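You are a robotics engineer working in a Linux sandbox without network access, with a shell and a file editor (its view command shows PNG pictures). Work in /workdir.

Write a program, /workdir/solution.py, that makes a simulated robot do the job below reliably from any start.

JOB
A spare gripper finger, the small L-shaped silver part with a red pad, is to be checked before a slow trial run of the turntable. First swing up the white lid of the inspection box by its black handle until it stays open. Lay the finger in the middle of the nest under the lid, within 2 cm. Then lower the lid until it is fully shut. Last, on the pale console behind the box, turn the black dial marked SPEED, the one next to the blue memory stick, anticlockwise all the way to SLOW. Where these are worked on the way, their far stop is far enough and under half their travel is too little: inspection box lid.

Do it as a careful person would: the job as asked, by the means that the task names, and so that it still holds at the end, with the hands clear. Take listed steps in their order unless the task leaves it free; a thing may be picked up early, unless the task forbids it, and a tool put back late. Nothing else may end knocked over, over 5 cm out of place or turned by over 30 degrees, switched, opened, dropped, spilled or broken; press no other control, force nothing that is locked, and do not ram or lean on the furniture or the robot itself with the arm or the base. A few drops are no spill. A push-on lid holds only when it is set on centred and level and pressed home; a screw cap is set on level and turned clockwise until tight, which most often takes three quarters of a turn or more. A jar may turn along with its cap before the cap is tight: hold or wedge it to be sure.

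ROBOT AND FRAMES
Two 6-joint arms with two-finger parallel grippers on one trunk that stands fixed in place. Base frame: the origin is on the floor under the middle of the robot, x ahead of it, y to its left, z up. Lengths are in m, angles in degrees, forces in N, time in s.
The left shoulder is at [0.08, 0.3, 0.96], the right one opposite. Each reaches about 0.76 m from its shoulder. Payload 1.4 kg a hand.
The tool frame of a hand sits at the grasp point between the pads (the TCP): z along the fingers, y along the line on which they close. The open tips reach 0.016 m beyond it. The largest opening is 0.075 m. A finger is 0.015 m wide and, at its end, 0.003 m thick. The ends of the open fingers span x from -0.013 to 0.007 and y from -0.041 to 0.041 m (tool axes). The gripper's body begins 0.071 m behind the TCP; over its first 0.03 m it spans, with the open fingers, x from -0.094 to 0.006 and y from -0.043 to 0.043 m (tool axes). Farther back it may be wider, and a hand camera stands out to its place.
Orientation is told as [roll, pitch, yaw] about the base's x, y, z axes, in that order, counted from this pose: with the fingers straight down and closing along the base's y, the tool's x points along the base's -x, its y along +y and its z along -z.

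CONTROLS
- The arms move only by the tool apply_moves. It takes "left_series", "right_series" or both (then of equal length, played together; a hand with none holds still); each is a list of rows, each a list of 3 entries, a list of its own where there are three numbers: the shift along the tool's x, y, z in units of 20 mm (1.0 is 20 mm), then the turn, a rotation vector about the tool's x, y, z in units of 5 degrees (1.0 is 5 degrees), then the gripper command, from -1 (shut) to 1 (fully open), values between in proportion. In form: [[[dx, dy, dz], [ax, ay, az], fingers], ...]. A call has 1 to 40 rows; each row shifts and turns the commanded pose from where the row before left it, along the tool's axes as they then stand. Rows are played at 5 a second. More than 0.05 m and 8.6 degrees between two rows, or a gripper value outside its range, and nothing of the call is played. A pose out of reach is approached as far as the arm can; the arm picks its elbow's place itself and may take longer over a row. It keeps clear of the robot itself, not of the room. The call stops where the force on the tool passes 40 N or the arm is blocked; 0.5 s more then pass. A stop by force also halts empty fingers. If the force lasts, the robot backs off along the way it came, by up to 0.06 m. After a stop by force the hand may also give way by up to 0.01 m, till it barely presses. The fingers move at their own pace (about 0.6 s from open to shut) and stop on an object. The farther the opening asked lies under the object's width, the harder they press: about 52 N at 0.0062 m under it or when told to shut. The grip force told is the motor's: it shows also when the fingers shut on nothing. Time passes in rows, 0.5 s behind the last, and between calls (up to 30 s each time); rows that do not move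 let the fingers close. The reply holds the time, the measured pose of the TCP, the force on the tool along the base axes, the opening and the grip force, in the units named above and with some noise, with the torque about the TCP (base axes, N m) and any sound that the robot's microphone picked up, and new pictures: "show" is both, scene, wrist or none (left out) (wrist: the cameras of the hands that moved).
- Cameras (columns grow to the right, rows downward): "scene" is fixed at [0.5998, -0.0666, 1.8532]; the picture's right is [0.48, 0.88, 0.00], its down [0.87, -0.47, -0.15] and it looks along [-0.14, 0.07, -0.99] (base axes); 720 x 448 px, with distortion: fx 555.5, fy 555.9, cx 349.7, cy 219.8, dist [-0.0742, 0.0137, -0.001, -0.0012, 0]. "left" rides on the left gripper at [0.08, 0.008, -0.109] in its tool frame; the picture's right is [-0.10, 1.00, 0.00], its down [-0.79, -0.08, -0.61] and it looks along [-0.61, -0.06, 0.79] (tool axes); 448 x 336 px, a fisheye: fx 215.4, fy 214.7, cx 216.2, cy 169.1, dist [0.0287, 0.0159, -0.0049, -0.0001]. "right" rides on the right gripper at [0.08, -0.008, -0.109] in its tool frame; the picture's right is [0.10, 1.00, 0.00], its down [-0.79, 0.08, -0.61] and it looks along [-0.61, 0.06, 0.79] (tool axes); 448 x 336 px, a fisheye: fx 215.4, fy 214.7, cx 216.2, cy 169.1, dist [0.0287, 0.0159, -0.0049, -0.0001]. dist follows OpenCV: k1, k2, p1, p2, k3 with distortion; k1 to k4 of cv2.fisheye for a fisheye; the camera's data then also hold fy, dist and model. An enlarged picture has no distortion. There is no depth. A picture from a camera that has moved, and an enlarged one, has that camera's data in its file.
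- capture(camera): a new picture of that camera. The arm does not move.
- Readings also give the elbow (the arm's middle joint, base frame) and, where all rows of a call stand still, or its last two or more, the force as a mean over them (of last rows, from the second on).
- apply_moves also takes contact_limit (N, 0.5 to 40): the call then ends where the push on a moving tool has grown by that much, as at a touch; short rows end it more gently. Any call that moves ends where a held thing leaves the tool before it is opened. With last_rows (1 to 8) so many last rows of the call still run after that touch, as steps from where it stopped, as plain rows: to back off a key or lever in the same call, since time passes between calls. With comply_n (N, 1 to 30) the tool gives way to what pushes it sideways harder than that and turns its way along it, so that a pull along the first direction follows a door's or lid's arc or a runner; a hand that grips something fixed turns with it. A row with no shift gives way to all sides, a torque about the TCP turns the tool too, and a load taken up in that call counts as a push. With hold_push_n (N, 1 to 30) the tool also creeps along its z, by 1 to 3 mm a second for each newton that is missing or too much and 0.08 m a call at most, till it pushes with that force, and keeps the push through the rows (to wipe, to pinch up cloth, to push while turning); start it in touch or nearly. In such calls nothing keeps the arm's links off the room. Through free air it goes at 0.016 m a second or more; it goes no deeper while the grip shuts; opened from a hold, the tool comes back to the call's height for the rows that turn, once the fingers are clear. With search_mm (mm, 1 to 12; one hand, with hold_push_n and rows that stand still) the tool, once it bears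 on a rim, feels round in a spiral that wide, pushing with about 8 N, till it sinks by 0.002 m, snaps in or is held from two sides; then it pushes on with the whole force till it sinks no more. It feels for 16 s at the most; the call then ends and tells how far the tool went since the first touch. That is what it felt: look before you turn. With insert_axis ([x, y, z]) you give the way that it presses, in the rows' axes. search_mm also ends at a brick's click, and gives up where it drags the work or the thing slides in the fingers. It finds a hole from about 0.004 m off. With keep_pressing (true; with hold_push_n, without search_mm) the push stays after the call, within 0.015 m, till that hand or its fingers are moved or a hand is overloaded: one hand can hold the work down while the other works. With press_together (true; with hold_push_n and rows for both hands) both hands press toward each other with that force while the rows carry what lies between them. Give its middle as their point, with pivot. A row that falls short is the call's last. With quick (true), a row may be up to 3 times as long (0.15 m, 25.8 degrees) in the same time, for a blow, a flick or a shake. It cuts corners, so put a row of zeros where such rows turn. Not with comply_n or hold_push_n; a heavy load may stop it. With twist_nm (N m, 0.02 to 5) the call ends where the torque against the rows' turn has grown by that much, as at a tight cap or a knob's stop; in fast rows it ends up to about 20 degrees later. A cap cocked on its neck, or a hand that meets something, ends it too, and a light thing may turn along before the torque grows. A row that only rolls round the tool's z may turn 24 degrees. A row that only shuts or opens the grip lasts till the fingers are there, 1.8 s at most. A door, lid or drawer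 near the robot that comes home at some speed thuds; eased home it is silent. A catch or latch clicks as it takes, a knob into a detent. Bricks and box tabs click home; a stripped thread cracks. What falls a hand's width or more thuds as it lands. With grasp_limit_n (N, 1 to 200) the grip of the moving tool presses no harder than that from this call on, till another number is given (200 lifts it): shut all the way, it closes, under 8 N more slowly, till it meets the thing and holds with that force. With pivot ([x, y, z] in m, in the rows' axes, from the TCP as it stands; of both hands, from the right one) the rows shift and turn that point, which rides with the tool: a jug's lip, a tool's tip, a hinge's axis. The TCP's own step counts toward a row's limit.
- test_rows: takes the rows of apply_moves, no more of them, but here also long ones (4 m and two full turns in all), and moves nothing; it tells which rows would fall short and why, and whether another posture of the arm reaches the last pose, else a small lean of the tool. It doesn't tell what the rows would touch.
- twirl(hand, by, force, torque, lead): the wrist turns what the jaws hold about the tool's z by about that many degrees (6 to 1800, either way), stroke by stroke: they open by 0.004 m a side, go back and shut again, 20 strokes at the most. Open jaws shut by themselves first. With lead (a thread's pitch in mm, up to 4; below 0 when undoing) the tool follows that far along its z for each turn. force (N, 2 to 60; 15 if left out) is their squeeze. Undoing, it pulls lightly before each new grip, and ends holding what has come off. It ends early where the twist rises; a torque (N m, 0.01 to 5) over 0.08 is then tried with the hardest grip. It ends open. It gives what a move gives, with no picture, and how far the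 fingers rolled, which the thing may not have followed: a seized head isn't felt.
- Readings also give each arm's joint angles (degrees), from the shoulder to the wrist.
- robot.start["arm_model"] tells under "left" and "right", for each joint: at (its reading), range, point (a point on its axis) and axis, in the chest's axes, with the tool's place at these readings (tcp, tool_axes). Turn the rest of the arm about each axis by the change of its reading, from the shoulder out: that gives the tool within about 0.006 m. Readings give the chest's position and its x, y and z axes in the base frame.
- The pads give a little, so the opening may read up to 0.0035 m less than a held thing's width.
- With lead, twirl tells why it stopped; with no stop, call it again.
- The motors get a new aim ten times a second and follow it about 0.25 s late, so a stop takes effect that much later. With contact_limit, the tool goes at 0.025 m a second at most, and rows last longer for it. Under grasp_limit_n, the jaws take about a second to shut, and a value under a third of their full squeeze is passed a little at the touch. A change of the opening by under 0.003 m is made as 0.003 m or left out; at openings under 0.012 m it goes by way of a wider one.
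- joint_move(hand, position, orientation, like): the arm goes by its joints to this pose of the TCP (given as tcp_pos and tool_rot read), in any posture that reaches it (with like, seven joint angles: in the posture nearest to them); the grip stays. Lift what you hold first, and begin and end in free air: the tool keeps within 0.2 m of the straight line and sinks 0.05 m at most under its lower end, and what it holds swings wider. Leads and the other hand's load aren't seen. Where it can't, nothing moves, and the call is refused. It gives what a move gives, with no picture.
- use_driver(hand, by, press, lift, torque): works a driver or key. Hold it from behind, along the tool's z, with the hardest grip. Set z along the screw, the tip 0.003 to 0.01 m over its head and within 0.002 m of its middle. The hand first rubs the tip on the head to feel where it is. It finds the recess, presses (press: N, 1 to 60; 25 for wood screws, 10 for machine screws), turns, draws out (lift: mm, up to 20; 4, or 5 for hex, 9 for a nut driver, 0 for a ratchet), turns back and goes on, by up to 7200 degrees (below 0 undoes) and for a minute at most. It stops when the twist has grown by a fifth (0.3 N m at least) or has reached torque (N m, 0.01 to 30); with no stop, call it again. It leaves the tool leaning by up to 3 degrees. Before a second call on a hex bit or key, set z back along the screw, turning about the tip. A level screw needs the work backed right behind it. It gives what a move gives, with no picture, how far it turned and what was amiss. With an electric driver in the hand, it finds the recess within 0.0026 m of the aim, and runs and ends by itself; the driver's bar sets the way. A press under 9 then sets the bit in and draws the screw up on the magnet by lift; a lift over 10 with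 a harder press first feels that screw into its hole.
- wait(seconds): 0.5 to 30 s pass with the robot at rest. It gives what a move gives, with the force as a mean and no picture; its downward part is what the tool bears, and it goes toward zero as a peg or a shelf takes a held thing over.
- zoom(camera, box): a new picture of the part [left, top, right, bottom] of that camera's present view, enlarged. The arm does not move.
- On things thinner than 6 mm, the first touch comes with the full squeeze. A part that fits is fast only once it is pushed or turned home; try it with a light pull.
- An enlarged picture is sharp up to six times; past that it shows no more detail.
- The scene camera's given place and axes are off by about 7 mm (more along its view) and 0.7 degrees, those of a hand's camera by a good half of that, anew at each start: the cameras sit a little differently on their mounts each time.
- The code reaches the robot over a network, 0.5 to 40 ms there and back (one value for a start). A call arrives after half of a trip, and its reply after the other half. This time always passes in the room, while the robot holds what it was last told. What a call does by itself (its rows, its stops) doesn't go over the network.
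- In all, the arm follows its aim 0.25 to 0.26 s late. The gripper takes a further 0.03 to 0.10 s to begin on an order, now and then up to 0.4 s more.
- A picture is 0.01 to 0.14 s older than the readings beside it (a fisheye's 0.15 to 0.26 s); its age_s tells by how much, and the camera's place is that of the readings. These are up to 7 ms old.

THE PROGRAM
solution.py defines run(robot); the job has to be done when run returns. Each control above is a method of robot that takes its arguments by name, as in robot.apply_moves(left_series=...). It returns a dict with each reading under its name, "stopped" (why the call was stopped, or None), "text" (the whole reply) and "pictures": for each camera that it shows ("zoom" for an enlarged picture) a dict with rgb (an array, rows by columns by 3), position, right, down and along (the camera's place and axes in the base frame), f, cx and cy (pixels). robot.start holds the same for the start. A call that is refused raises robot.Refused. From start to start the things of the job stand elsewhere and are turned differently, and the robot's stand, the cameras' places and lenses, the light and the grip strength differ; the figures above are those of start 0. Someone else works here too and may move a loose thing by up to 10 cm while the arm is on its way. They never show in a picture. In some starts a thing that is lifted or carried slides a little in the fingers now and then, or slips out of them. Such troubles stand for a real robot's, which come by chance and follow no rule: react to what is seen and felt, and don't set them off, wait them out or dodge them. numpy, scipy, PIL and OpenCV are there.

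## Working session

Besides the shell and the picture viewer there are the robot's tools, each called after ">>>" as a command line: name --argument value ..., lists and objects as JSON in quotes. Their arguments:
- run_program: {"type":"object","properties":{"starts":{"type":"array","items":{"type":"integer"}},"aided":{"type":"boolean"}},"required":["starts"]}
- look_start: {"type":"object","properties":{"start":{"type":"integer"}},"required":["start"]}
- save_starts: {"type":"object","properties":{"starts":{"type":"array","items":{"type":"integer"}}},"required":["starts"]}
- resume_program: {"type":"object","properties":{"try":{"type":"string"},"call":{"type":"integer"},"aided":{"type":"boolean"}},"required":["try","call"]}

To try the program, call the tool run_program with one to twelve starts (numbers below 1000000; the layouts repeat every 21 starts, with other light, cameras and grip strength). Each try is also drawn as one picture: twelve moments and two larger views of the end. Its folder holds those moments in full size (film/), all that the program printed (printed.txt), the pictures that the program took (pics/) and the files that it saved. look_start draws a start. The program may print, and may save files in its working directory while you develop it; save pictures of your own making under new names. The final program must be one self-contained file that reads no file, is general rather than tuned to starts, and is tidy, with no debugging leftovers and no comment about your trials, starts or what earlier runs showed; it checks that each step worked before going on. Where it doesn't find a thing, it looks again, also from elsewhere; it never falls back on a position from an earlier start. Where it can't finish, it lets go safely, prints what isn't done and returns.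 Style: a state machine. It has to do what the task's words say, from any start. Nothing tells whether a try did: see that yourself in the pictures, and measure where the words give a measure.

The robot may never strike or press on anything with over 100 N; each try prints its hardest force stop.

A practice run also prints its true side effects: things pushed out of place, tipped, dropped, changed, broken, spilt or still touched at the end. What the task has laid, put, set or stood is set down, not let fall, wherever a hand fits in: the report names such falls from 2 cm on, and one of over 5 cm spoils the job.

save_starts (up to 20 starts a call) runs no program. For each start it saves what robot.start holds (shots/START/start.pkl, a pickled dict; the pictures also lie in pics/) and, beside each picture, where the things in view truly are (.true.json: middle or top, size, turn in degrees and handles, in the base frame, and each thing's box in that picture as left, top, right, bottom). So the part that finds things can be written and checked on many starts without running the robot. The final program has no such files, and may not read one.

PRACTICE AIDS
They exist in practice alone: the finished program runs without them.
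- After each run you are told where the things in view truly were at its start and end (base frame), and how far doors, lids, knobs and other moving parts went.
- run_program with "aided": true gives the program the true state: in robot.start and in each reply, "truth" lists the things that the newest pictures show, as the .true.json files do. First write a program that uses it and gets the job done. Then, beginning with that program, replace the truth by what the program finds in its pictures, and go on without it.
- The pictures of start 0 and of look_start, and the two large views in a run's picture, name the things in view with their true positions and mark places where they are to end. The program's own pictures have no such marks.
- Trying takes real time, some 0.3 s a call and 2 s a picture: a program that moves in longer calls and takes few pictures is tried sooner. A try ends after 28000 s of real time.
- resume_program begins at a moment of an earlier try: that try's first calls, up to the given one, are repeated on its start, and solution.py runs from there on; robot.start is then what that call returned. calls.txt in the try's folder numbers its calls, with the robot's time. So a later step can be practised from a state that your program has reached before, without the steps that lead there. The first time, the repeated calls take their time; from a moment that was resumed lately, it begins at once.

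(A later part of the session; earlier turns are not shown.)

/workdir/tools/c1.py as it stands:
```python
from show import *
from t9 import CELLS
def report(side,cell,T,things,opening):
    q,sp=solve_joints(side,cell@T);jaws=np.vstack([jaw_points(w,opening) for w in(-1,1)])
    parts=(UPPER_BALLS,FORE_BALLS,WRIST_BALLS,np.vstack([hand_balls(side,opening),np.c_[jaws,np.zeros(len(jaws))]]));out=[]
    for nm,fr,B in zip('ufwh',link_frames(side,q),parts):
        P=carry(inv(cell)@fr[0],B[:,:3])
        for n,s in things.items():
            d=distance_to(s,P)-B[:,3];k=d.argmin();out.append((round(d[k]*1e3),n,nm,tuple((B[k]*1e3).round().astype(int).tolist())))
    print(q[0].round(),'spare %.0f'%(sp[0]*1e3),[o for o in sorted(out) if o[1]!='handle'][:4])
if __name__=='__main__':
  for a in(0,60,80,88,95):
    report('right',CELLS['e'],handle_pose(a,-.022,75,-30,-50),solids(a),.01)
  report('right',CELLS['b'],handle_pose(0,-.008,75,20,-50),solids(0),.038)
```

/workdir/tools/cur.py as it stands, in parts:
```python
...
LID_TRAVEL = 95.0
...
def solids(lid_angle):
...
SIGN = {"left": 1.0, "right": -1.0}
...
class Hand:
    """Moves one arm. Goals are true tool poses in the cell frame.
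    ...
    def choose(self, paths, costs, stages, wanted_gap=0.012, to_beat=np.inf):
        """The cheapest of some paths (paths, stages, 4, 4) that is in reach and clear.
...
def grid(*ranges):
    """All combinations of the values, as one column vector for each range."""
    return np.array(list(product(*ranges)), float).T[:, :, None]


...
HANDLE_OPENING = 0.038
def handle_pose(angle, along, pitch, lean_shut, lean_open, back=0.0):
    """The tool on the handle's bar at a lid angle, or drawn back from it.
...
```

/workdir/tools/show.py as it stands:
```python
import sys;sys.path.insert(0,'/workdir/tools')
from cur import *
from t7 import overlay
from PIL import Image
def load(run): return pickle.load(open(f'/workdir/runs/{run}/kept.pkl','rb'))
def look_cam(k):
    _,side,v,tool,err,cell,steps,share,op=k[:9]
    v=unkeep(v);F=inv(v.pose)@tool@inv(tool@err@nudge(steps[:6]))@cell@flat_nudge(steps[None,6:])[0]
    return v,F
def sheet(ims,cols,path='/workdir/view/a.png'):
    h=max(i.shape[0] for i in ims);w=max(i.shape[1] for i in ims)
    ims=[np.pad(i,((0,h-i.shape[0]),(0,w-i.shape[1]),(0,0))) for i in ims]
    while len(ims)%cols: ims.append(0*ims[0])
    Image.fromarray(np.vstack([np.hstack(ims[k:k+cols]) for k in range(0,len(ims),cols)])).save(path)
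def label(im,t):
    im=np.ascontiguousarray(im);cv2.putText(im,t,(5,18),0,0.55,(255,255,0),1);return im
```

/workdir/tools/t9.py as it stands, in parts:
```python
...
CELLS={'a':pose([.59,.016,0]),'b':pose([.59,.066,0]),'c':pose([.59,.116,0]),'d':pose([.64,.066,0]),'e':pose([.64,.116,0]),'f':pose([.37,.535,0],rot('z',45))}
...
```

```bash
cd /workdir && cat > tools/c2.py <<'E'
from c1 import *
import time
class FakeRobot:
    start=pickle.load(open('/workdir/shots/4/start.pkl','rb'))
def hand_for(side,cell):
    h=Hand(FakeRobot(),side);h.cell=cell;return h
def plan(hand):
    holds = grid((-0.02,-0.01,0.0,0.01), range(15, 86, 5), range(-30, 41, 10), range(-95, -24, 10))
    along, pitch, lean_shut, lean_open = holds
    steps = [(0, 0.05), (0, 0), (30, 0), (60, 0), (LID_TRAVEL, 0), (LID_TRAVEL, 0.05)]
    paths = np.stack([handle_pose(angle, *holds, back) for angle, back in steps], axis=1)
    over=(0.04+along)/np.tan(np.radians(pitch))-0.010
    askew=np.maximum(np.abs(lean_shut),np.abs(lean_open+95))
    costs = (pitch/70)**2+(askew/60)**2+np.clip(1-over/0.012,0,1.5)*(askew/15)**2+(along/0.03)**2
    stages = [(solids(angle), HANDLE_OPENING if angle in (0, LID_TRAVEL) else 0.01, ("handle",)) for angle, _ in steps]
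    index, cost = hand.choose(paths, costs[:, 0], stages, 0.014)
    return (None if index is None else holds[:, index, 0]), cost
if __name__=='__main__':
  for n,cell in CELLS.items():
    for side in SIGN:
        t=time.time();hold,cost=plan(hand_for(side,cell));print(n,side,hold,round(cost,2),round(time.time()-t,1))
        if cost<4:
            for a in(0,95): report(side,cell,handle_pose(a,*hold),solids(a),.038)
E
cd tools && timeout 500 python c2.py
```

```text
a left None inf 0.2
a right [  0.01  65.    10.   -75.  ] 1.59 1.4
[ 43.  57.  55.  12. 132.  13.] spare 32 [(12, 'lid', 'h', (7, 23, 16, 0)), (59, 'near rim', 'h', (88, -8, -119, 21)), (60, 'front rim', 'h', (88, -8, -119, 21)), (62, 'base', 'h', (88, -8, -119, 21))]
[  7.  38. 118. -59.  73.  74.] spare 88 [(9, 'lid', 'h', (7, 23, 16, 0)), (31, 'buttons', 'h', (7, -46, -60, 0)), (33, 'console', 'h', (7, -46, -47, 0)), (38, 'dial', 'h', (-85, -30, -75, 18))]
b left [ -0.02  85.     0.   -95.  ] 2.95 0.5
[ 29.  34. 121. -59. 119.   3.] spare 87 [(21, 'lid', 'h', (7, -19, 16, 0)), (23, 'bench', 'h', (88, 8, -119, 21)), (41, 'front rim', 'h', (88, 8, -119, 21)), (42, 'base', 'h', (88, 8, -119, 21))]
[ 52.  71.  60. -42. 147. -96.] spare 41 [(17, 'buttons', 'h', (-70, -46, -47, 0)), (19, 'console', 'h', (-85, -30, -75, 18)), (21, 'lid', 'h', (7, -19, 16, 0)), (46, 'stick', 'h', (-95, 0, -100, 20))]
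b right [  0.01  65.   -10.   -75.  ] 1.59 1.1
[ 43.  60.  51.  10. 125.  30.] spare 27 [(12, 'lid', 'h', (7, -23, 16, 0)), (57, 'front rim', 'h', (88, -8, -119, 21)), (57, 'near rim', 'h', (88, -8, -119, 21)), (60, 'base', 'h', (88, -8, -119, 21))]
[ 14.  39. 115. -58.  80.  75.] spare 91 [(9, 'lid', 'h', (7, 23, 16, 0)), (31, 'buttons', 'h', (7, -46, -60, 0)), (33, 'console', 'h', (7, -46, -47, 0)), (38, 'dial', 'h', (-85, -30, -75, 18))]
c left [ -0.01  85.     0.   -95.  ] 2.31 0.6
[ 22.  32. 124. -61. 112.   2.] spare 81 [(20, 'bench', 'h', (88, 8, -119, 21)), (21, 'lid', 'h', (7, -19, 16, 0)), (32, 'front rim', 'h', (88, 8, -119, 21)), (32, 'near rim', 'h', (88, 8, -119, 21))]
[ 48.  64.  75. -50. 143. -96.] spare 67 [(17, 'buttons', 'h', (-70, -46, -47, 0)), (19, 'console', 'h', (-85, -30, -75, 18)), (21, 'lid', 'h', (7, -23, 16, 0)), (42, 'stick', 'h', (-95, 0, -100, 20))]
c right [  0.  65. -20. -75.] 2.24 0.4
[ 46.  66.  41.  12. 124.  39.] spare 14 [(9, 'lid', 'h', (7, -23, 16, 0)), (63, 'front rim', 'h', (88, -8, -119, 21)), (64, 'near rim', 'h', (88, -8, -119, 21)), (67, 'base', 'h', (88, -8, -119, 21))]
[ 21.  40. 114. -57.  87.  76.] spare 93 [(9, 'lid', 'h', (7, 23, 16, 0)), (31, 'buttons', 'h', (7, -46, -60, 0)), (33, 'console', 'h', (7, -46, -47, 0)), (39, 'dial', 'h', (-85, -30, -75, 18))]
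d left [ -0.02  85.   -30.   -45.  ] 24.31 0.2
d right [ -0.01  85.     0.   -95.  ] 2.31 0.5
[ 45.  67.  56. -25. 135.   5.] spare 34 [(20, 'bench', 'h', (88, -8, -119, 21)), (21, 'lid', 'h', (7, -19, 16, 0)), (32, 'near rim', 'h', (88, -8, -119, 21)), (33, 'base', 'h', (88, -8, -119, 21))]
[ 20.  48. 111. -69. 105.  95.] spare 56 [(17, 'buttons', 'h', (-70, -46, -47, 0)), (19, 'console', 'h', (-85, -30, -75, 18)), (21, 'lid', 'h', (7, -19, 16, 0)), (42, 'stick', 'h', (-95, 0, -100, 20))]
e left [ -0.02  85.     0.   -95.  ] 2.39 0.5
[ 20.  37. 114. -56. 110.   2.] spare 96 [(21, 'lid', 'h', (7, -19, 16, 0)), (23, 'bench', 'h', (88, 8, -119, 21)), (41, 'front rim', 'h', (88, 8, -119, 21)), (42, 'base', 'h', (88, 8, -119, 21))]
[ 45.  70.  62. -43. 140. -96.] spare 45 [(17, 'buttons', 'h', (-70, -46, -47, 0)), (19, 'console', 'h', (-85, -30, -75, 18)), (21, 'lid', 'h', (7, -19, 16, 0)), (46, 'stick', 'h', (-95, 0, -100, 20))]
e right [ -0.02  85.   -10.   -95.  ] 3.68 0.5
[ 48.  75.  38. -16. 137.  15.] spare 12 [(17, 'lid', 'h', (7, -23, 16, 0)), (23, 'bench', 'h', (88, -8, -119, 21)), (41, 'front rim', 'h', (88, -8, -119, 21)), (42, 'base', 'h', (88, -8, -119, 21))]
[ 27.  49. 107. -67. 112.  95.] spare 62 [(17, 'buttons', 'h', (-70, -46, -47, 0)), (19, 'console', 'h', (-85, -30, -75, 18)), (21, 'lid', 'h', (7, -19, 16, 0)), (46, 'stick', 'h', (-95, 0, -100, 20))]
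f left [  0.01  70.   -10.   -75.  ] 2.94 3.2
[-38.  -1. 152. -41. 100.  -7.] spare 69 [(13, 'lid', 'h', (7, -23, 16, 0)), (47, 'front rim', 'h', (88, 8, -119, 21)), (49, 'near rim', 'h', (88, 8, -119, 21)), (51, 'base', 'h', (88, 8, -119, 21))]
[  5.  35. 121. -52. 159. -62.] spare 57 [(10, 'lid', 'h', (7, 23, 16, 0)), (30, 'buttons', 'h', (-8, -30, -75, 18)), (32, 'console', 'h', (7, -46, -47, 0)), (40, 'dial', 'h', (-85, -30, -75, 18))]
f right None inf 0.1
```

```bash
cd /workdir && ls -la . src tools && cat tools/build.sh && wc -l src/*.py
```

```text
.:
total 104
drwxr-xr-x  9 agent agent  4096 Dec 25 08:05 .
drwxr-xr-x 22 root  root   4096 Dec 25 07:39 ..
drwxr-xr-x  2 agent agent  4096 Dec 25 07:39 pics
drwxr-xr-x 26 agent agent  4096 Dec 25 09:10 runs
drwxr-xr-x 42 agent agent  4096 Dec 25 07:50 shots
-rw-r--r--  1 agent agent 67640 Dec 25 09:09 solution.py
drwxr-xr-x  2 agent agent  4096 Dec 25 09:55 src
drwxr-xr-x  3 agent agent  4096 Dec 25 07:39 start0
drwxr-xr-x  2 agent agent  4096 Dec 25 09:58 tools
drwxr-xr-x  2 agent agent  4096 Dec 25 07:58 view

src:
total 84
drwxr-xr-x 2 agent agent  4096 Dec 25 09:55 .
drwxr-xr-x 9 agent agent  4096 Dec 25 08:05 ..
-rw-r--r-- 1 agent agent  2163 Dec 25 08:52 a_geom.py
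-rw-r--r-- 1 agent agent  3551 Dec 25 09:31 b_cell.py
-rw-r--r-- 1 agent agent  4873 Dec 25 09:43 c_arm.py
-rw-r--r-- 1 agent agent 16247 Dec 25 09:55 d_vision.py
-rw-r--r-- 1 agent agent  8788 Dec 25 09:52 e_find.py
-rw-r--r-- 1 agent agent 10646 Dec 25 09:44 f_hand.py
-rw-r--r-- 1 agent agent  7994 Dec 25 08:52 g_plans.py
-rw-r--r-- 1 agent agent 11691 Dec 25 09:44 h_job.py

tools:
total 524
drwxr-xr-x 2 agent agent  4096 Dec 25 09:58 .
drwxr-xr-x 9 agent agent  4096 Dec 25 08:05 ..
-rw-r--r-- 1 agent agent  4752 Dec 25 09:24 ba.pkl
-rw-r--r-- 1 agent agent  5995 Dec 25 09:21 ba.py
-rw-r--r-- 1 agent agent   322 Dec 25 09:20 ba0.py
-rw-r--r-- 1 agent agent   184 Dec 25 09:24 ba2.py
-rw-r--r-- 1 agent agent   794 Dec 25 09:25 ba3.py
-rw-r--r-- 1 agent agent  4836 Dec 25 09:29 bb.pkl
-rw-r--r-- 1 agent agent  6129 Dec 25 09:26 bb.py
-rw-r--r-- 1 agent agent   545 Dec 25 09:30 bb2.py
-rw-r--r-- 1 agent agent  1043 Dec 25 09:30 bb3.py
-rw-r--r-- 1 agent agent   148 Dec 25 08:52 build.sh
-rw-r--r-- 1 agent agent   861 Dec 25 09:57 c1.py
-rw-r--r-- 1 agent agent  1280 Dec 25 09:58 c2.py
-rw-r--r-- 1 agent agent   608 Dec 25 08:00 cams.pkl
-rw-r--r-- 1 agent agent  3352 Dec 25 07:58 core0.py
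-rw-r--r-- 1 agent agent 68698 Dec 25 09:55 cur.py
-rw-r--r-- 1 agent agent  1211 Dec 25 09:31 debug.py
-rw-r--r-- 1 agent agent 67164 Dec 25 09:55 dev.py
-rw-r--r-- 1 agent agent  2684 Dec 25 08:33 e1.py
-rw-r--r-- 1 agent agent   932 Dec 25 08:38 e2.py
-rw-r--r-- 1 agent agent  2148 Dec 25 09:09 e3.py
-rw-r--r-- 1 agent agent 43309 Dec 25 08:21 err.pkl
-rw-r--r-- 1 agent agent  1534 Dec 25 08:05 exp_hand.py
-rw-r--r-- 1 agent agent   674 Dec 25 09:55 f1.py
-rw-r--r-- 1 agent agent   808 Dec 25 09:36 j1.py
-rw-r--r-- 1 agent agent  3033 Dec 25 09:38 j2.py
-rw-r--r-- 1 agent agent  1042 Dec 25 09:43 j3.py
-rw-r--r-- 1 agent agent 52028 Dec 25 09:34 k1.pkl
-rw-r--r-- 1 agent agent   819 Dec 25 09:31 k1.py
-rw-r--r-- 1 agent agent  1140 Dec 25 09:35 k2.py
-rw-r--r-- 1 agent agent  1695 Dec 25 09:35 k3.py
-rw-r--r-- 1 agent agent  1553 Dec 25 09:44 l1.py
-rw-r--r-- 1 agent agent   797 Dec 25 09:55 l2.py
-rw-r--r-- 1 agent agent  2668 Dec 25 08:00 lib.py
-rw-r--r-- 1 agent agent 65953 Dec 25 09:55 main.py
-rw-r--r-- 1 agent agent  3748 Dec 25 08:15 poses.txt
-rw-r--r-- 1 agent agent   811 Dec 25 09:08 show.py
-rw-r--r-- 1 agent agent   982 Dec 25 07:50 summ.py
-rw-r--r-- 1 agent agent   809 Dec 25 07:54 t1.py
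-rw-r--r-- 1 agent agent  1514 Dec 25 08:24 t10.py
-rw-r--r-- 1 agent agent  2099 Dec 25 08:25 t11.py
-rw-r--r-- 1 agent agent   931 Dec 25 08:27 t12.py
-rw-r--r-- 1 agent agent   606 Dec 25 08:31 t13.py
-rw-r--r-- 1 agent agent  1342 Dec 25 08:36 t14.py
-rw-r--r-- 1 agent agent   783 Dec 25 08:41 t15.py
-rw-r--r-- 1 agent agent  1047 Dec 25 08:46 t16.py
-rw-r--r-- 1 agent agent   720 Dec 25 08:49 t17.py
-rw-r--r-- 1 agent agent   998 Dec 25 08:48 t18.py
-rw-r--r-- 1 agent agent  1219 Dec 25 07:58 t2.py
-rw-r--r-- 1 agent agent  2790 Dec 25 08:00 t3.py
-rw-r--r-- 1 agent agent   956 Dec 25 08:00 t4.py
-rw-r--r-- 1 agent agent   831 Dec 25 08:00 t5.py
-rw-r--r-- 1 agent agent   968 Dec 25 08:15 t6.py
-rw-r--r-- 1 agent agent  1435 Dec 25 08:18 t7.py
-rw-r--r-- 1 agent agent   948 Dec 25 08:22 t8.py
-rw-r--r-- 1 agent agent  1430 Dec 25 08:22 t9.py
cd /workdir; cat src/[a-z]_*.py > tools/main.py; cat tools/main.py tools/debug.py > tools/dev.py; cat tools/dev.py tools/exp_hand.py > tools/cur.py
   66 src/a_geom.py
   76 src/b_cell.py
   92 src/c_arm.py
  297 src/d_vision.py
  168 src/e_find.py
  222 src/f_hand.py
  138 src/g_plans.py
  269 src/h_job.py
 1328 total
```

```bash
cd /workdir && cat src/a_geom.py src/b_cell.py src/c_arm.py
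```

```text
from collections import Counter
from dataclasses import dataclass
from enum import Enum
from itertools import combinations, product

import cv2
import numpy as np
from scipy.optimize import least_squares
from scipy.spatial.transform import Rotation

# ---------------------------------------------------------------- geometry

DOWN = np.diag([-1.0, 1.0, -1.0])  # tool axes at roll = pitch = yaw = 0


def rot(axes, degrees):
    return Rotation.from_euler(axes, degrees, degrees=True).as_matrix()


def pose(position=(0.0, 0.0, 0.0), axes=np.eye(3)):
    """A 4 x 4 pose; both arguments may be stacks."""
    position, axes = np.asarray(position, float), np.asarray(axes, float)
    out = np.zeros(np.broadcast_shapes(position.shape[:-1], axes.shape[:-2]) + (4, 4))
    out[..., :3, :3], out[..., :3, 3], out[..., 3, 3] = axes, position, 1.0
    return out


def inv(frame):
    return np.linalg.inv(frame)


def carry(frame, points):
    """Points given in a frame (or in each of a stack of frames), told in its parent."""
    points = np.asarray(points, float)
    if points.ndim == 1:
        return frame[..., :3, :3] @ points + frame[..., :3, 3]
    return points @ np.swapaxes(frame[..., :3, :3], -1, -2) + frame[..., None, :3, 3]


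def turned_about(point, axes):
    return pose(point, axes) @ pose(-np.asarray(point, float))


def nudge(step):
    """The pose for a shift (first three) and a rotation vector (last three)."""
    step = np.asarray(step, float)
    return pose(step[..., :3], Rotation.from_rotvec(step[..., 3:]).as_matrix())


def step_of(frame):
    return np.r_[frame[:3, 3], Rotation.from_matrix(frame[:3, :3]).as_rotvec()]


def unit(vectors):
    vectors = np.asarray(vectors, float)
    return vectors / (np.linalg.norm(vectors, axis=-1, keepdims=True) + 1e-12)


def line_between(start, end, shift=0.02, turn=6.0):
    """Poses along the straight way from start (left out) to end."""
    step = step_of(inv(start) @ end)
    count = max(np.linalg.norm(step[:3]) / shift, np.degrees(np.linalg.norm(step[3:])) / turn)
    count = max(1, int(np.ceil(count)))
    return start @ nudge(np.arange(1, count + 1)[:, None] / count * step)


# ---------------------------------------------------------------- the cell
# The inspection box and the console are bolted to one bench. Their drawing is given in the
# cell frame: origin on the floor under the lid's middle, x along the hinge, y from the hinge
# toward the handle. Where that frame lies is found in the pictures.

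BENCH_TOP = 0.800
BASE_TOP = 0.8283
CONSOLE_TOP = 0.8604
LID = (-0.073, 0.073, -0.061, 0.056, 0.829, 0.889)
CONSOLE = (-0.0935, 0.3155, -0.3547, -0.1672, BENCH_TOP, CONSOLE_TOP)
HINGE = np.array([0.0, -0.067, 0.837])
HANDLE = np.array([0.0, 0.039, 0.921])
LID_TRAVEL = 95.0
NEST = np.array([0.0, -0.003, 0.824])
NEST_HALF = np.array([0.060, 0.045])
PINS = np.array([(-0.032, -0.003, 0.828), (0.032, -0.003, 0.828)])
DIAL = np.array([-0.008, -0.322, 0.880])
DIAL_TOP = 0.889
SLOW_HEADING = -40.0  # of the dial's pointer at its anticlockwise stop


def block(x0, x1, y0, y1, z0, z1, frame=np.eye(4)):
    """A solid block, as the inverse of its pose and its half sizes."""
    low, high = np.array([x0, y0, z0]), np.array([x1, y1, z1])
    return inv(frame @ pose((low + high) / 2)), (high - low) / 2


def lid_frame(angle):
    return turned_about(HINGE, rot("x", angle))


def solids(lid_angle):
    lid = lid_frame(lid_angle)
    return {
        "bench": block(-0.130, 1.2, -0.395, 0.383, 0.0, BENCH_TOP),
        "left post": block(-0.135, -0.095, 0.348, 0.388, 0.0, 1.6),
        "right post": block(-0.135, -0.095, -0.400, -0.360, 0.0, 1.6),
        "beam": block(-0.135, -0.095, -0.400, 0.388, 1.50, 1.6),
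        "base": block(-0.085, 0.085, -0.080, 0.1155, BENCH_TOP, NEST[2]),
        "front rim": block(-0.085, 0.085, 0.042, 0.1155, BENCH_TOP, BASE_TOP),
        "near rim": block(-0.085, -0.060, -0.080, 0.042, BENCH_TOP, BASE_TOP),
        "far rim": block(0.060, 0.085, -0.080, 0.042, BENCH_TOP, BASE_TOP),
        "near pin": block(-0.0345, -0.0295, -0.0055, -0.0005, NEST[2], 0.832),
        "far pin": block(0.0295, 0.0345, -0.0055, -0.0005, NEST[2], 0.832),
        "display": block(-0.008, 0.076, 0.075, 0.105, BASE_TOP, 0.832),
        "check button": block(-0.061, -0.039, 0.076, 0.098, BASE_TOP, 0.834),
        "lid": block(*LID, lid),
        "handle": block(-0.050, 0.050, 0.034, 0.044, 0.889, 0.926, lid),
        "console": block(*CONSOLE),
        "buttons": block(-0.076, 0.108, -0.225, -0.197, CONSOLE_TOP, 0.866),
        "socket": block(-0.084, -0.0565, -0.333, -0.311, CONSOLE_TOP, 0.8745),
        "stick": block(-0.079, -0.061, -0.3265, -0.3175, CONSOLE_TOP, 0.919),
        "dial": block(-0.022, 0.006, -0.341, -0.303, CONSOLE_TOP, DIAL_TOP),
        "other dials": block(0.057, 0.255, -0.345, -0.300, CONSOLE_TOP, 0.892),
        "stop button": block(0.250, 0.294, -0.233, -0.189, CONSOLE_TOP, 0.910),
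        "screws": block(0.118, 0.150, -0.010, 0.100, BENCH_TOP, 0.813),
        "plates": block(0.165, 0.470, -0.130, 0.102, BENCH_TOP, 0.835),
    }


def distance_to(solid, points):
    frame, half = solid
    over = np.abs(carry(frame, points)) - half
    return np.linalg.norm(np.maximum(over, 0), axis=-1) + np.minimum(over.max(axis=-1), 0)


def hidden_by(solid, eye, points, shrink=0.002):
    """Which of the points the solid hides from the eye."""
    frame, half = solid
    start = carry(frame, eye)
    way = carry(frame, points) - start + 1e-12
    near, far = (shrink - half - start) / way, (half - shrink - start) / way
    enter, leave = np.minimum(near, far).max(axis=1), np.maximum(near, far).min(axis=1)
    return (enter < leave) & (enter < 1) & (leave > 0)


# ---------------------------------------------------------------- the arms

SIGN = {"left": 1.0, "right": -1.0}
JOINT_LOW = np.array([-148.0, -88.0, 2.0, -88.0, 2.0, -118.0])
JOINT_HIGH = np.array([173.0, 118.0, 175.0, 88.0, 178.0, 118.0])
FRICTION = np.array([0.18, 0.78, 0.30, 0.23, 0.27, 0.25])  # degrees by which the motors trail their aim
PLAY = np.array([0.16, 0.0, 0.0, 0.0, 0.0, 0.08])  # degrees by which the links trail the motors
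PARKED = np.array([0.0, 0.0, 120.0, 60.0, 90.0, 0.0])
UPPER_ARM, FOREARM, FOREARM_OFFSET, WRIST = 0.264, 0.245, 0.060, 0.0738
TCP_FROM_WRIST = np.array([0.044, 0.0, 0.1665])
TIP = 0.016
MAX_OPENING = 0.075


def shoulder(side):
    return np.array([0.06, 0.3 * SIGN[side], 0.96])


def link_frames(side, joints):
    """Frames of the upper arm, forearm, wrist link and tool for a stack of joint angles."""
    sign, q = SIGN[side], np.atleast_2d(joints).T[:, :, None]
    upper = pose(shoulder(side), rot("z", -sign * q[0])) @ pose([0.02, 0, 0], rot("y", q[1]))
    fore = upper @ pose([0, 0, UPPER_ARM], rot("y", q[2]))
    wrist = fore @ pose([-FOREARM_OFFSET, 0, FOREARM], rot("y", q[3]))
    roll = wrist @ pose([0, 0, WRIST], rot("x", -sign * (q[4] - 90)) @ rot("z", -sign * q[5]))
    return upper, fore, wrist, roll @ pose(TCP_FROM_WRIST)


def solve_joints(side, tools, offsets=0.0):
    """Joint angles for a stack of tool poses, and how much reach is to spare (m).

    The offsets tell how far the joints' ranges are shifted."""
    sign, tools = SIGN[side], np.reshape(tools, (-1, 4, 4))
    wrist = carry(tools, -TCP_FROM_WRIST) - shoulder(side)
    heading = np.degrees(np.arctan2(wrist[:, 1], wrist[:, 0]))
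    local = rot("z", -heading[:, None]) @ tools[:, :3, :3]
    pitch = np.arctan2(local[:, 0, 2], local[:, 2, 2]) % (2 * np.pi)
    swing = -np.arcsin(np.clip(local[:, 1, 2], -1, 1))
    rest = Rotation.from_euler("YX", np.c_[pitch, swing]).inv().as_matrix() @ local
    roll = np.arctan2(rest[:, 1, 0], rest[:, 0, 0])
    out = np.hypot(wrist[:, 0], wrist[:, 1]) - 0.02 - WRIST * np.sin(pitch)
    up = wrist[:, 2] - WRIST * np.cos(pitch)
    fore, span = np.hypot(FOREARM, FOREARM_OFFSET), np.hypot(out, up)
    bend = np.arccos(np.clip((span**2 - UPPER_ARM**2 - fore**2) / (2 * UPPER_ARM * fore), -1, 1))
    lift = np.arctan2(out, up) - np.arctan2(fore * np.sin(bend), UPPER_ARM + fore * np.cos(bend))
    elbow = bend + np.arctan2(FOREARM_OFFSET, FOREARM)
    joints = np.degrees(np.c_[-sign * np.radians(heading), lift, elbow, pitch - lift - elbow,
                              np.pi / 2 - sign * swing, -sign * roll])
    to_limit = np.minimum(joints - offsets - JOINT_LOW, JOINT_HIGH + offsets - joints).min(axis=1)
    return joints, np.minimum(UPPER_ARM + fore - span, 0.003 * to_limit)


# A jaw's sections, from the tip back: z, least x and thickness, in the tool frame.
JAW = [(TIP, -0.006, 0.004), (0.0, -0.018, 0.008), (-0.015, -0.032, 0.013),
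       (-0.030, -0.057, 0.019), (-0.047, -0.096, 0.027), (-0.060, -0.096, 0.027)]


def jaw_points(way, opening):
    return np.array([(x, way * (opening / 2 + out), z) for z, back, thick in JAW
                     for x in np.linspace(0.007, back, 2 + int(-back / 0.025)) for out in (0, thick)])


def hand_balls(side, opening):
    """Balls (x, y, z, radius) in the tool frame that stand for the hand behind its jaws."""
    body = [(x, y, -0.075, 0.018) for x in (-0.008, -0.045, -0.085) for y in (-0.03, 0.0, 0.03)]
    motors = [(-0.044, 0.0, z, 0.033) for z in (-0.11, -0.14, -0.17)] + [(-0.095, 0.0, -0.10, 0.02)]
    camera = [(x, 0.004 * SIGN[side], -0.122, 0.009) for x in (0.005, 0.025, 0.045, 0.065)]
    return np.array(body + motors + camera + [(0.088, 0.008 * SIGN[side], -0.119, 0.021)])


UPPER_BALLS = np.array([(0, 0, z, 0.045) for z in (0.13, 0.20, 0.264)])
FORE_BALLS = np.array([(-FOREARM_OFFSET, 0, z, 0.042) for z in np.linspace(0.03, FOREARM, 7)])
WRIST_BALLS = np.array([(0, 0, 0.035, 0.04), (-0.055, 0, WRIST, 0.038), (-0.05, 0, 0.035, 0.03)])


def clearance(side, joints, opening, cell, things, spare_jaws=()):
    """Least gap between the arm and the solids, for each of a stack of joint angles.

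    The jaws may touch the solids named in spare_jaws."""
    jaws = np.vstack([jaw_points(way, opening) for way in (-1, 1)])
    parts = (UPPER_BALLS, FORE_BALLS, WRIST_BALLS,
             np.vstack([hand_balls(side, opening), np.c_[jaws, np.zeros(len(jaws))]]))
    points = np.concatenate([carry(inv(cell) @ frame, balls[:, :3])
                             for frame, balls in zip(link_frames(side, joints), parts)], axis=1)
    radii = np.vstack(parts)[:, 3]
    gap = np.full(len(points), np.inf)
    for name, solid in things.items():
        count = len(radii) - len(jaws) * (name in spare_jaws)
        gap = np.minimum(gap, (distance_to(solid, points[:, :count]) - radii[:count]).min(axis=1))
    return gap
```

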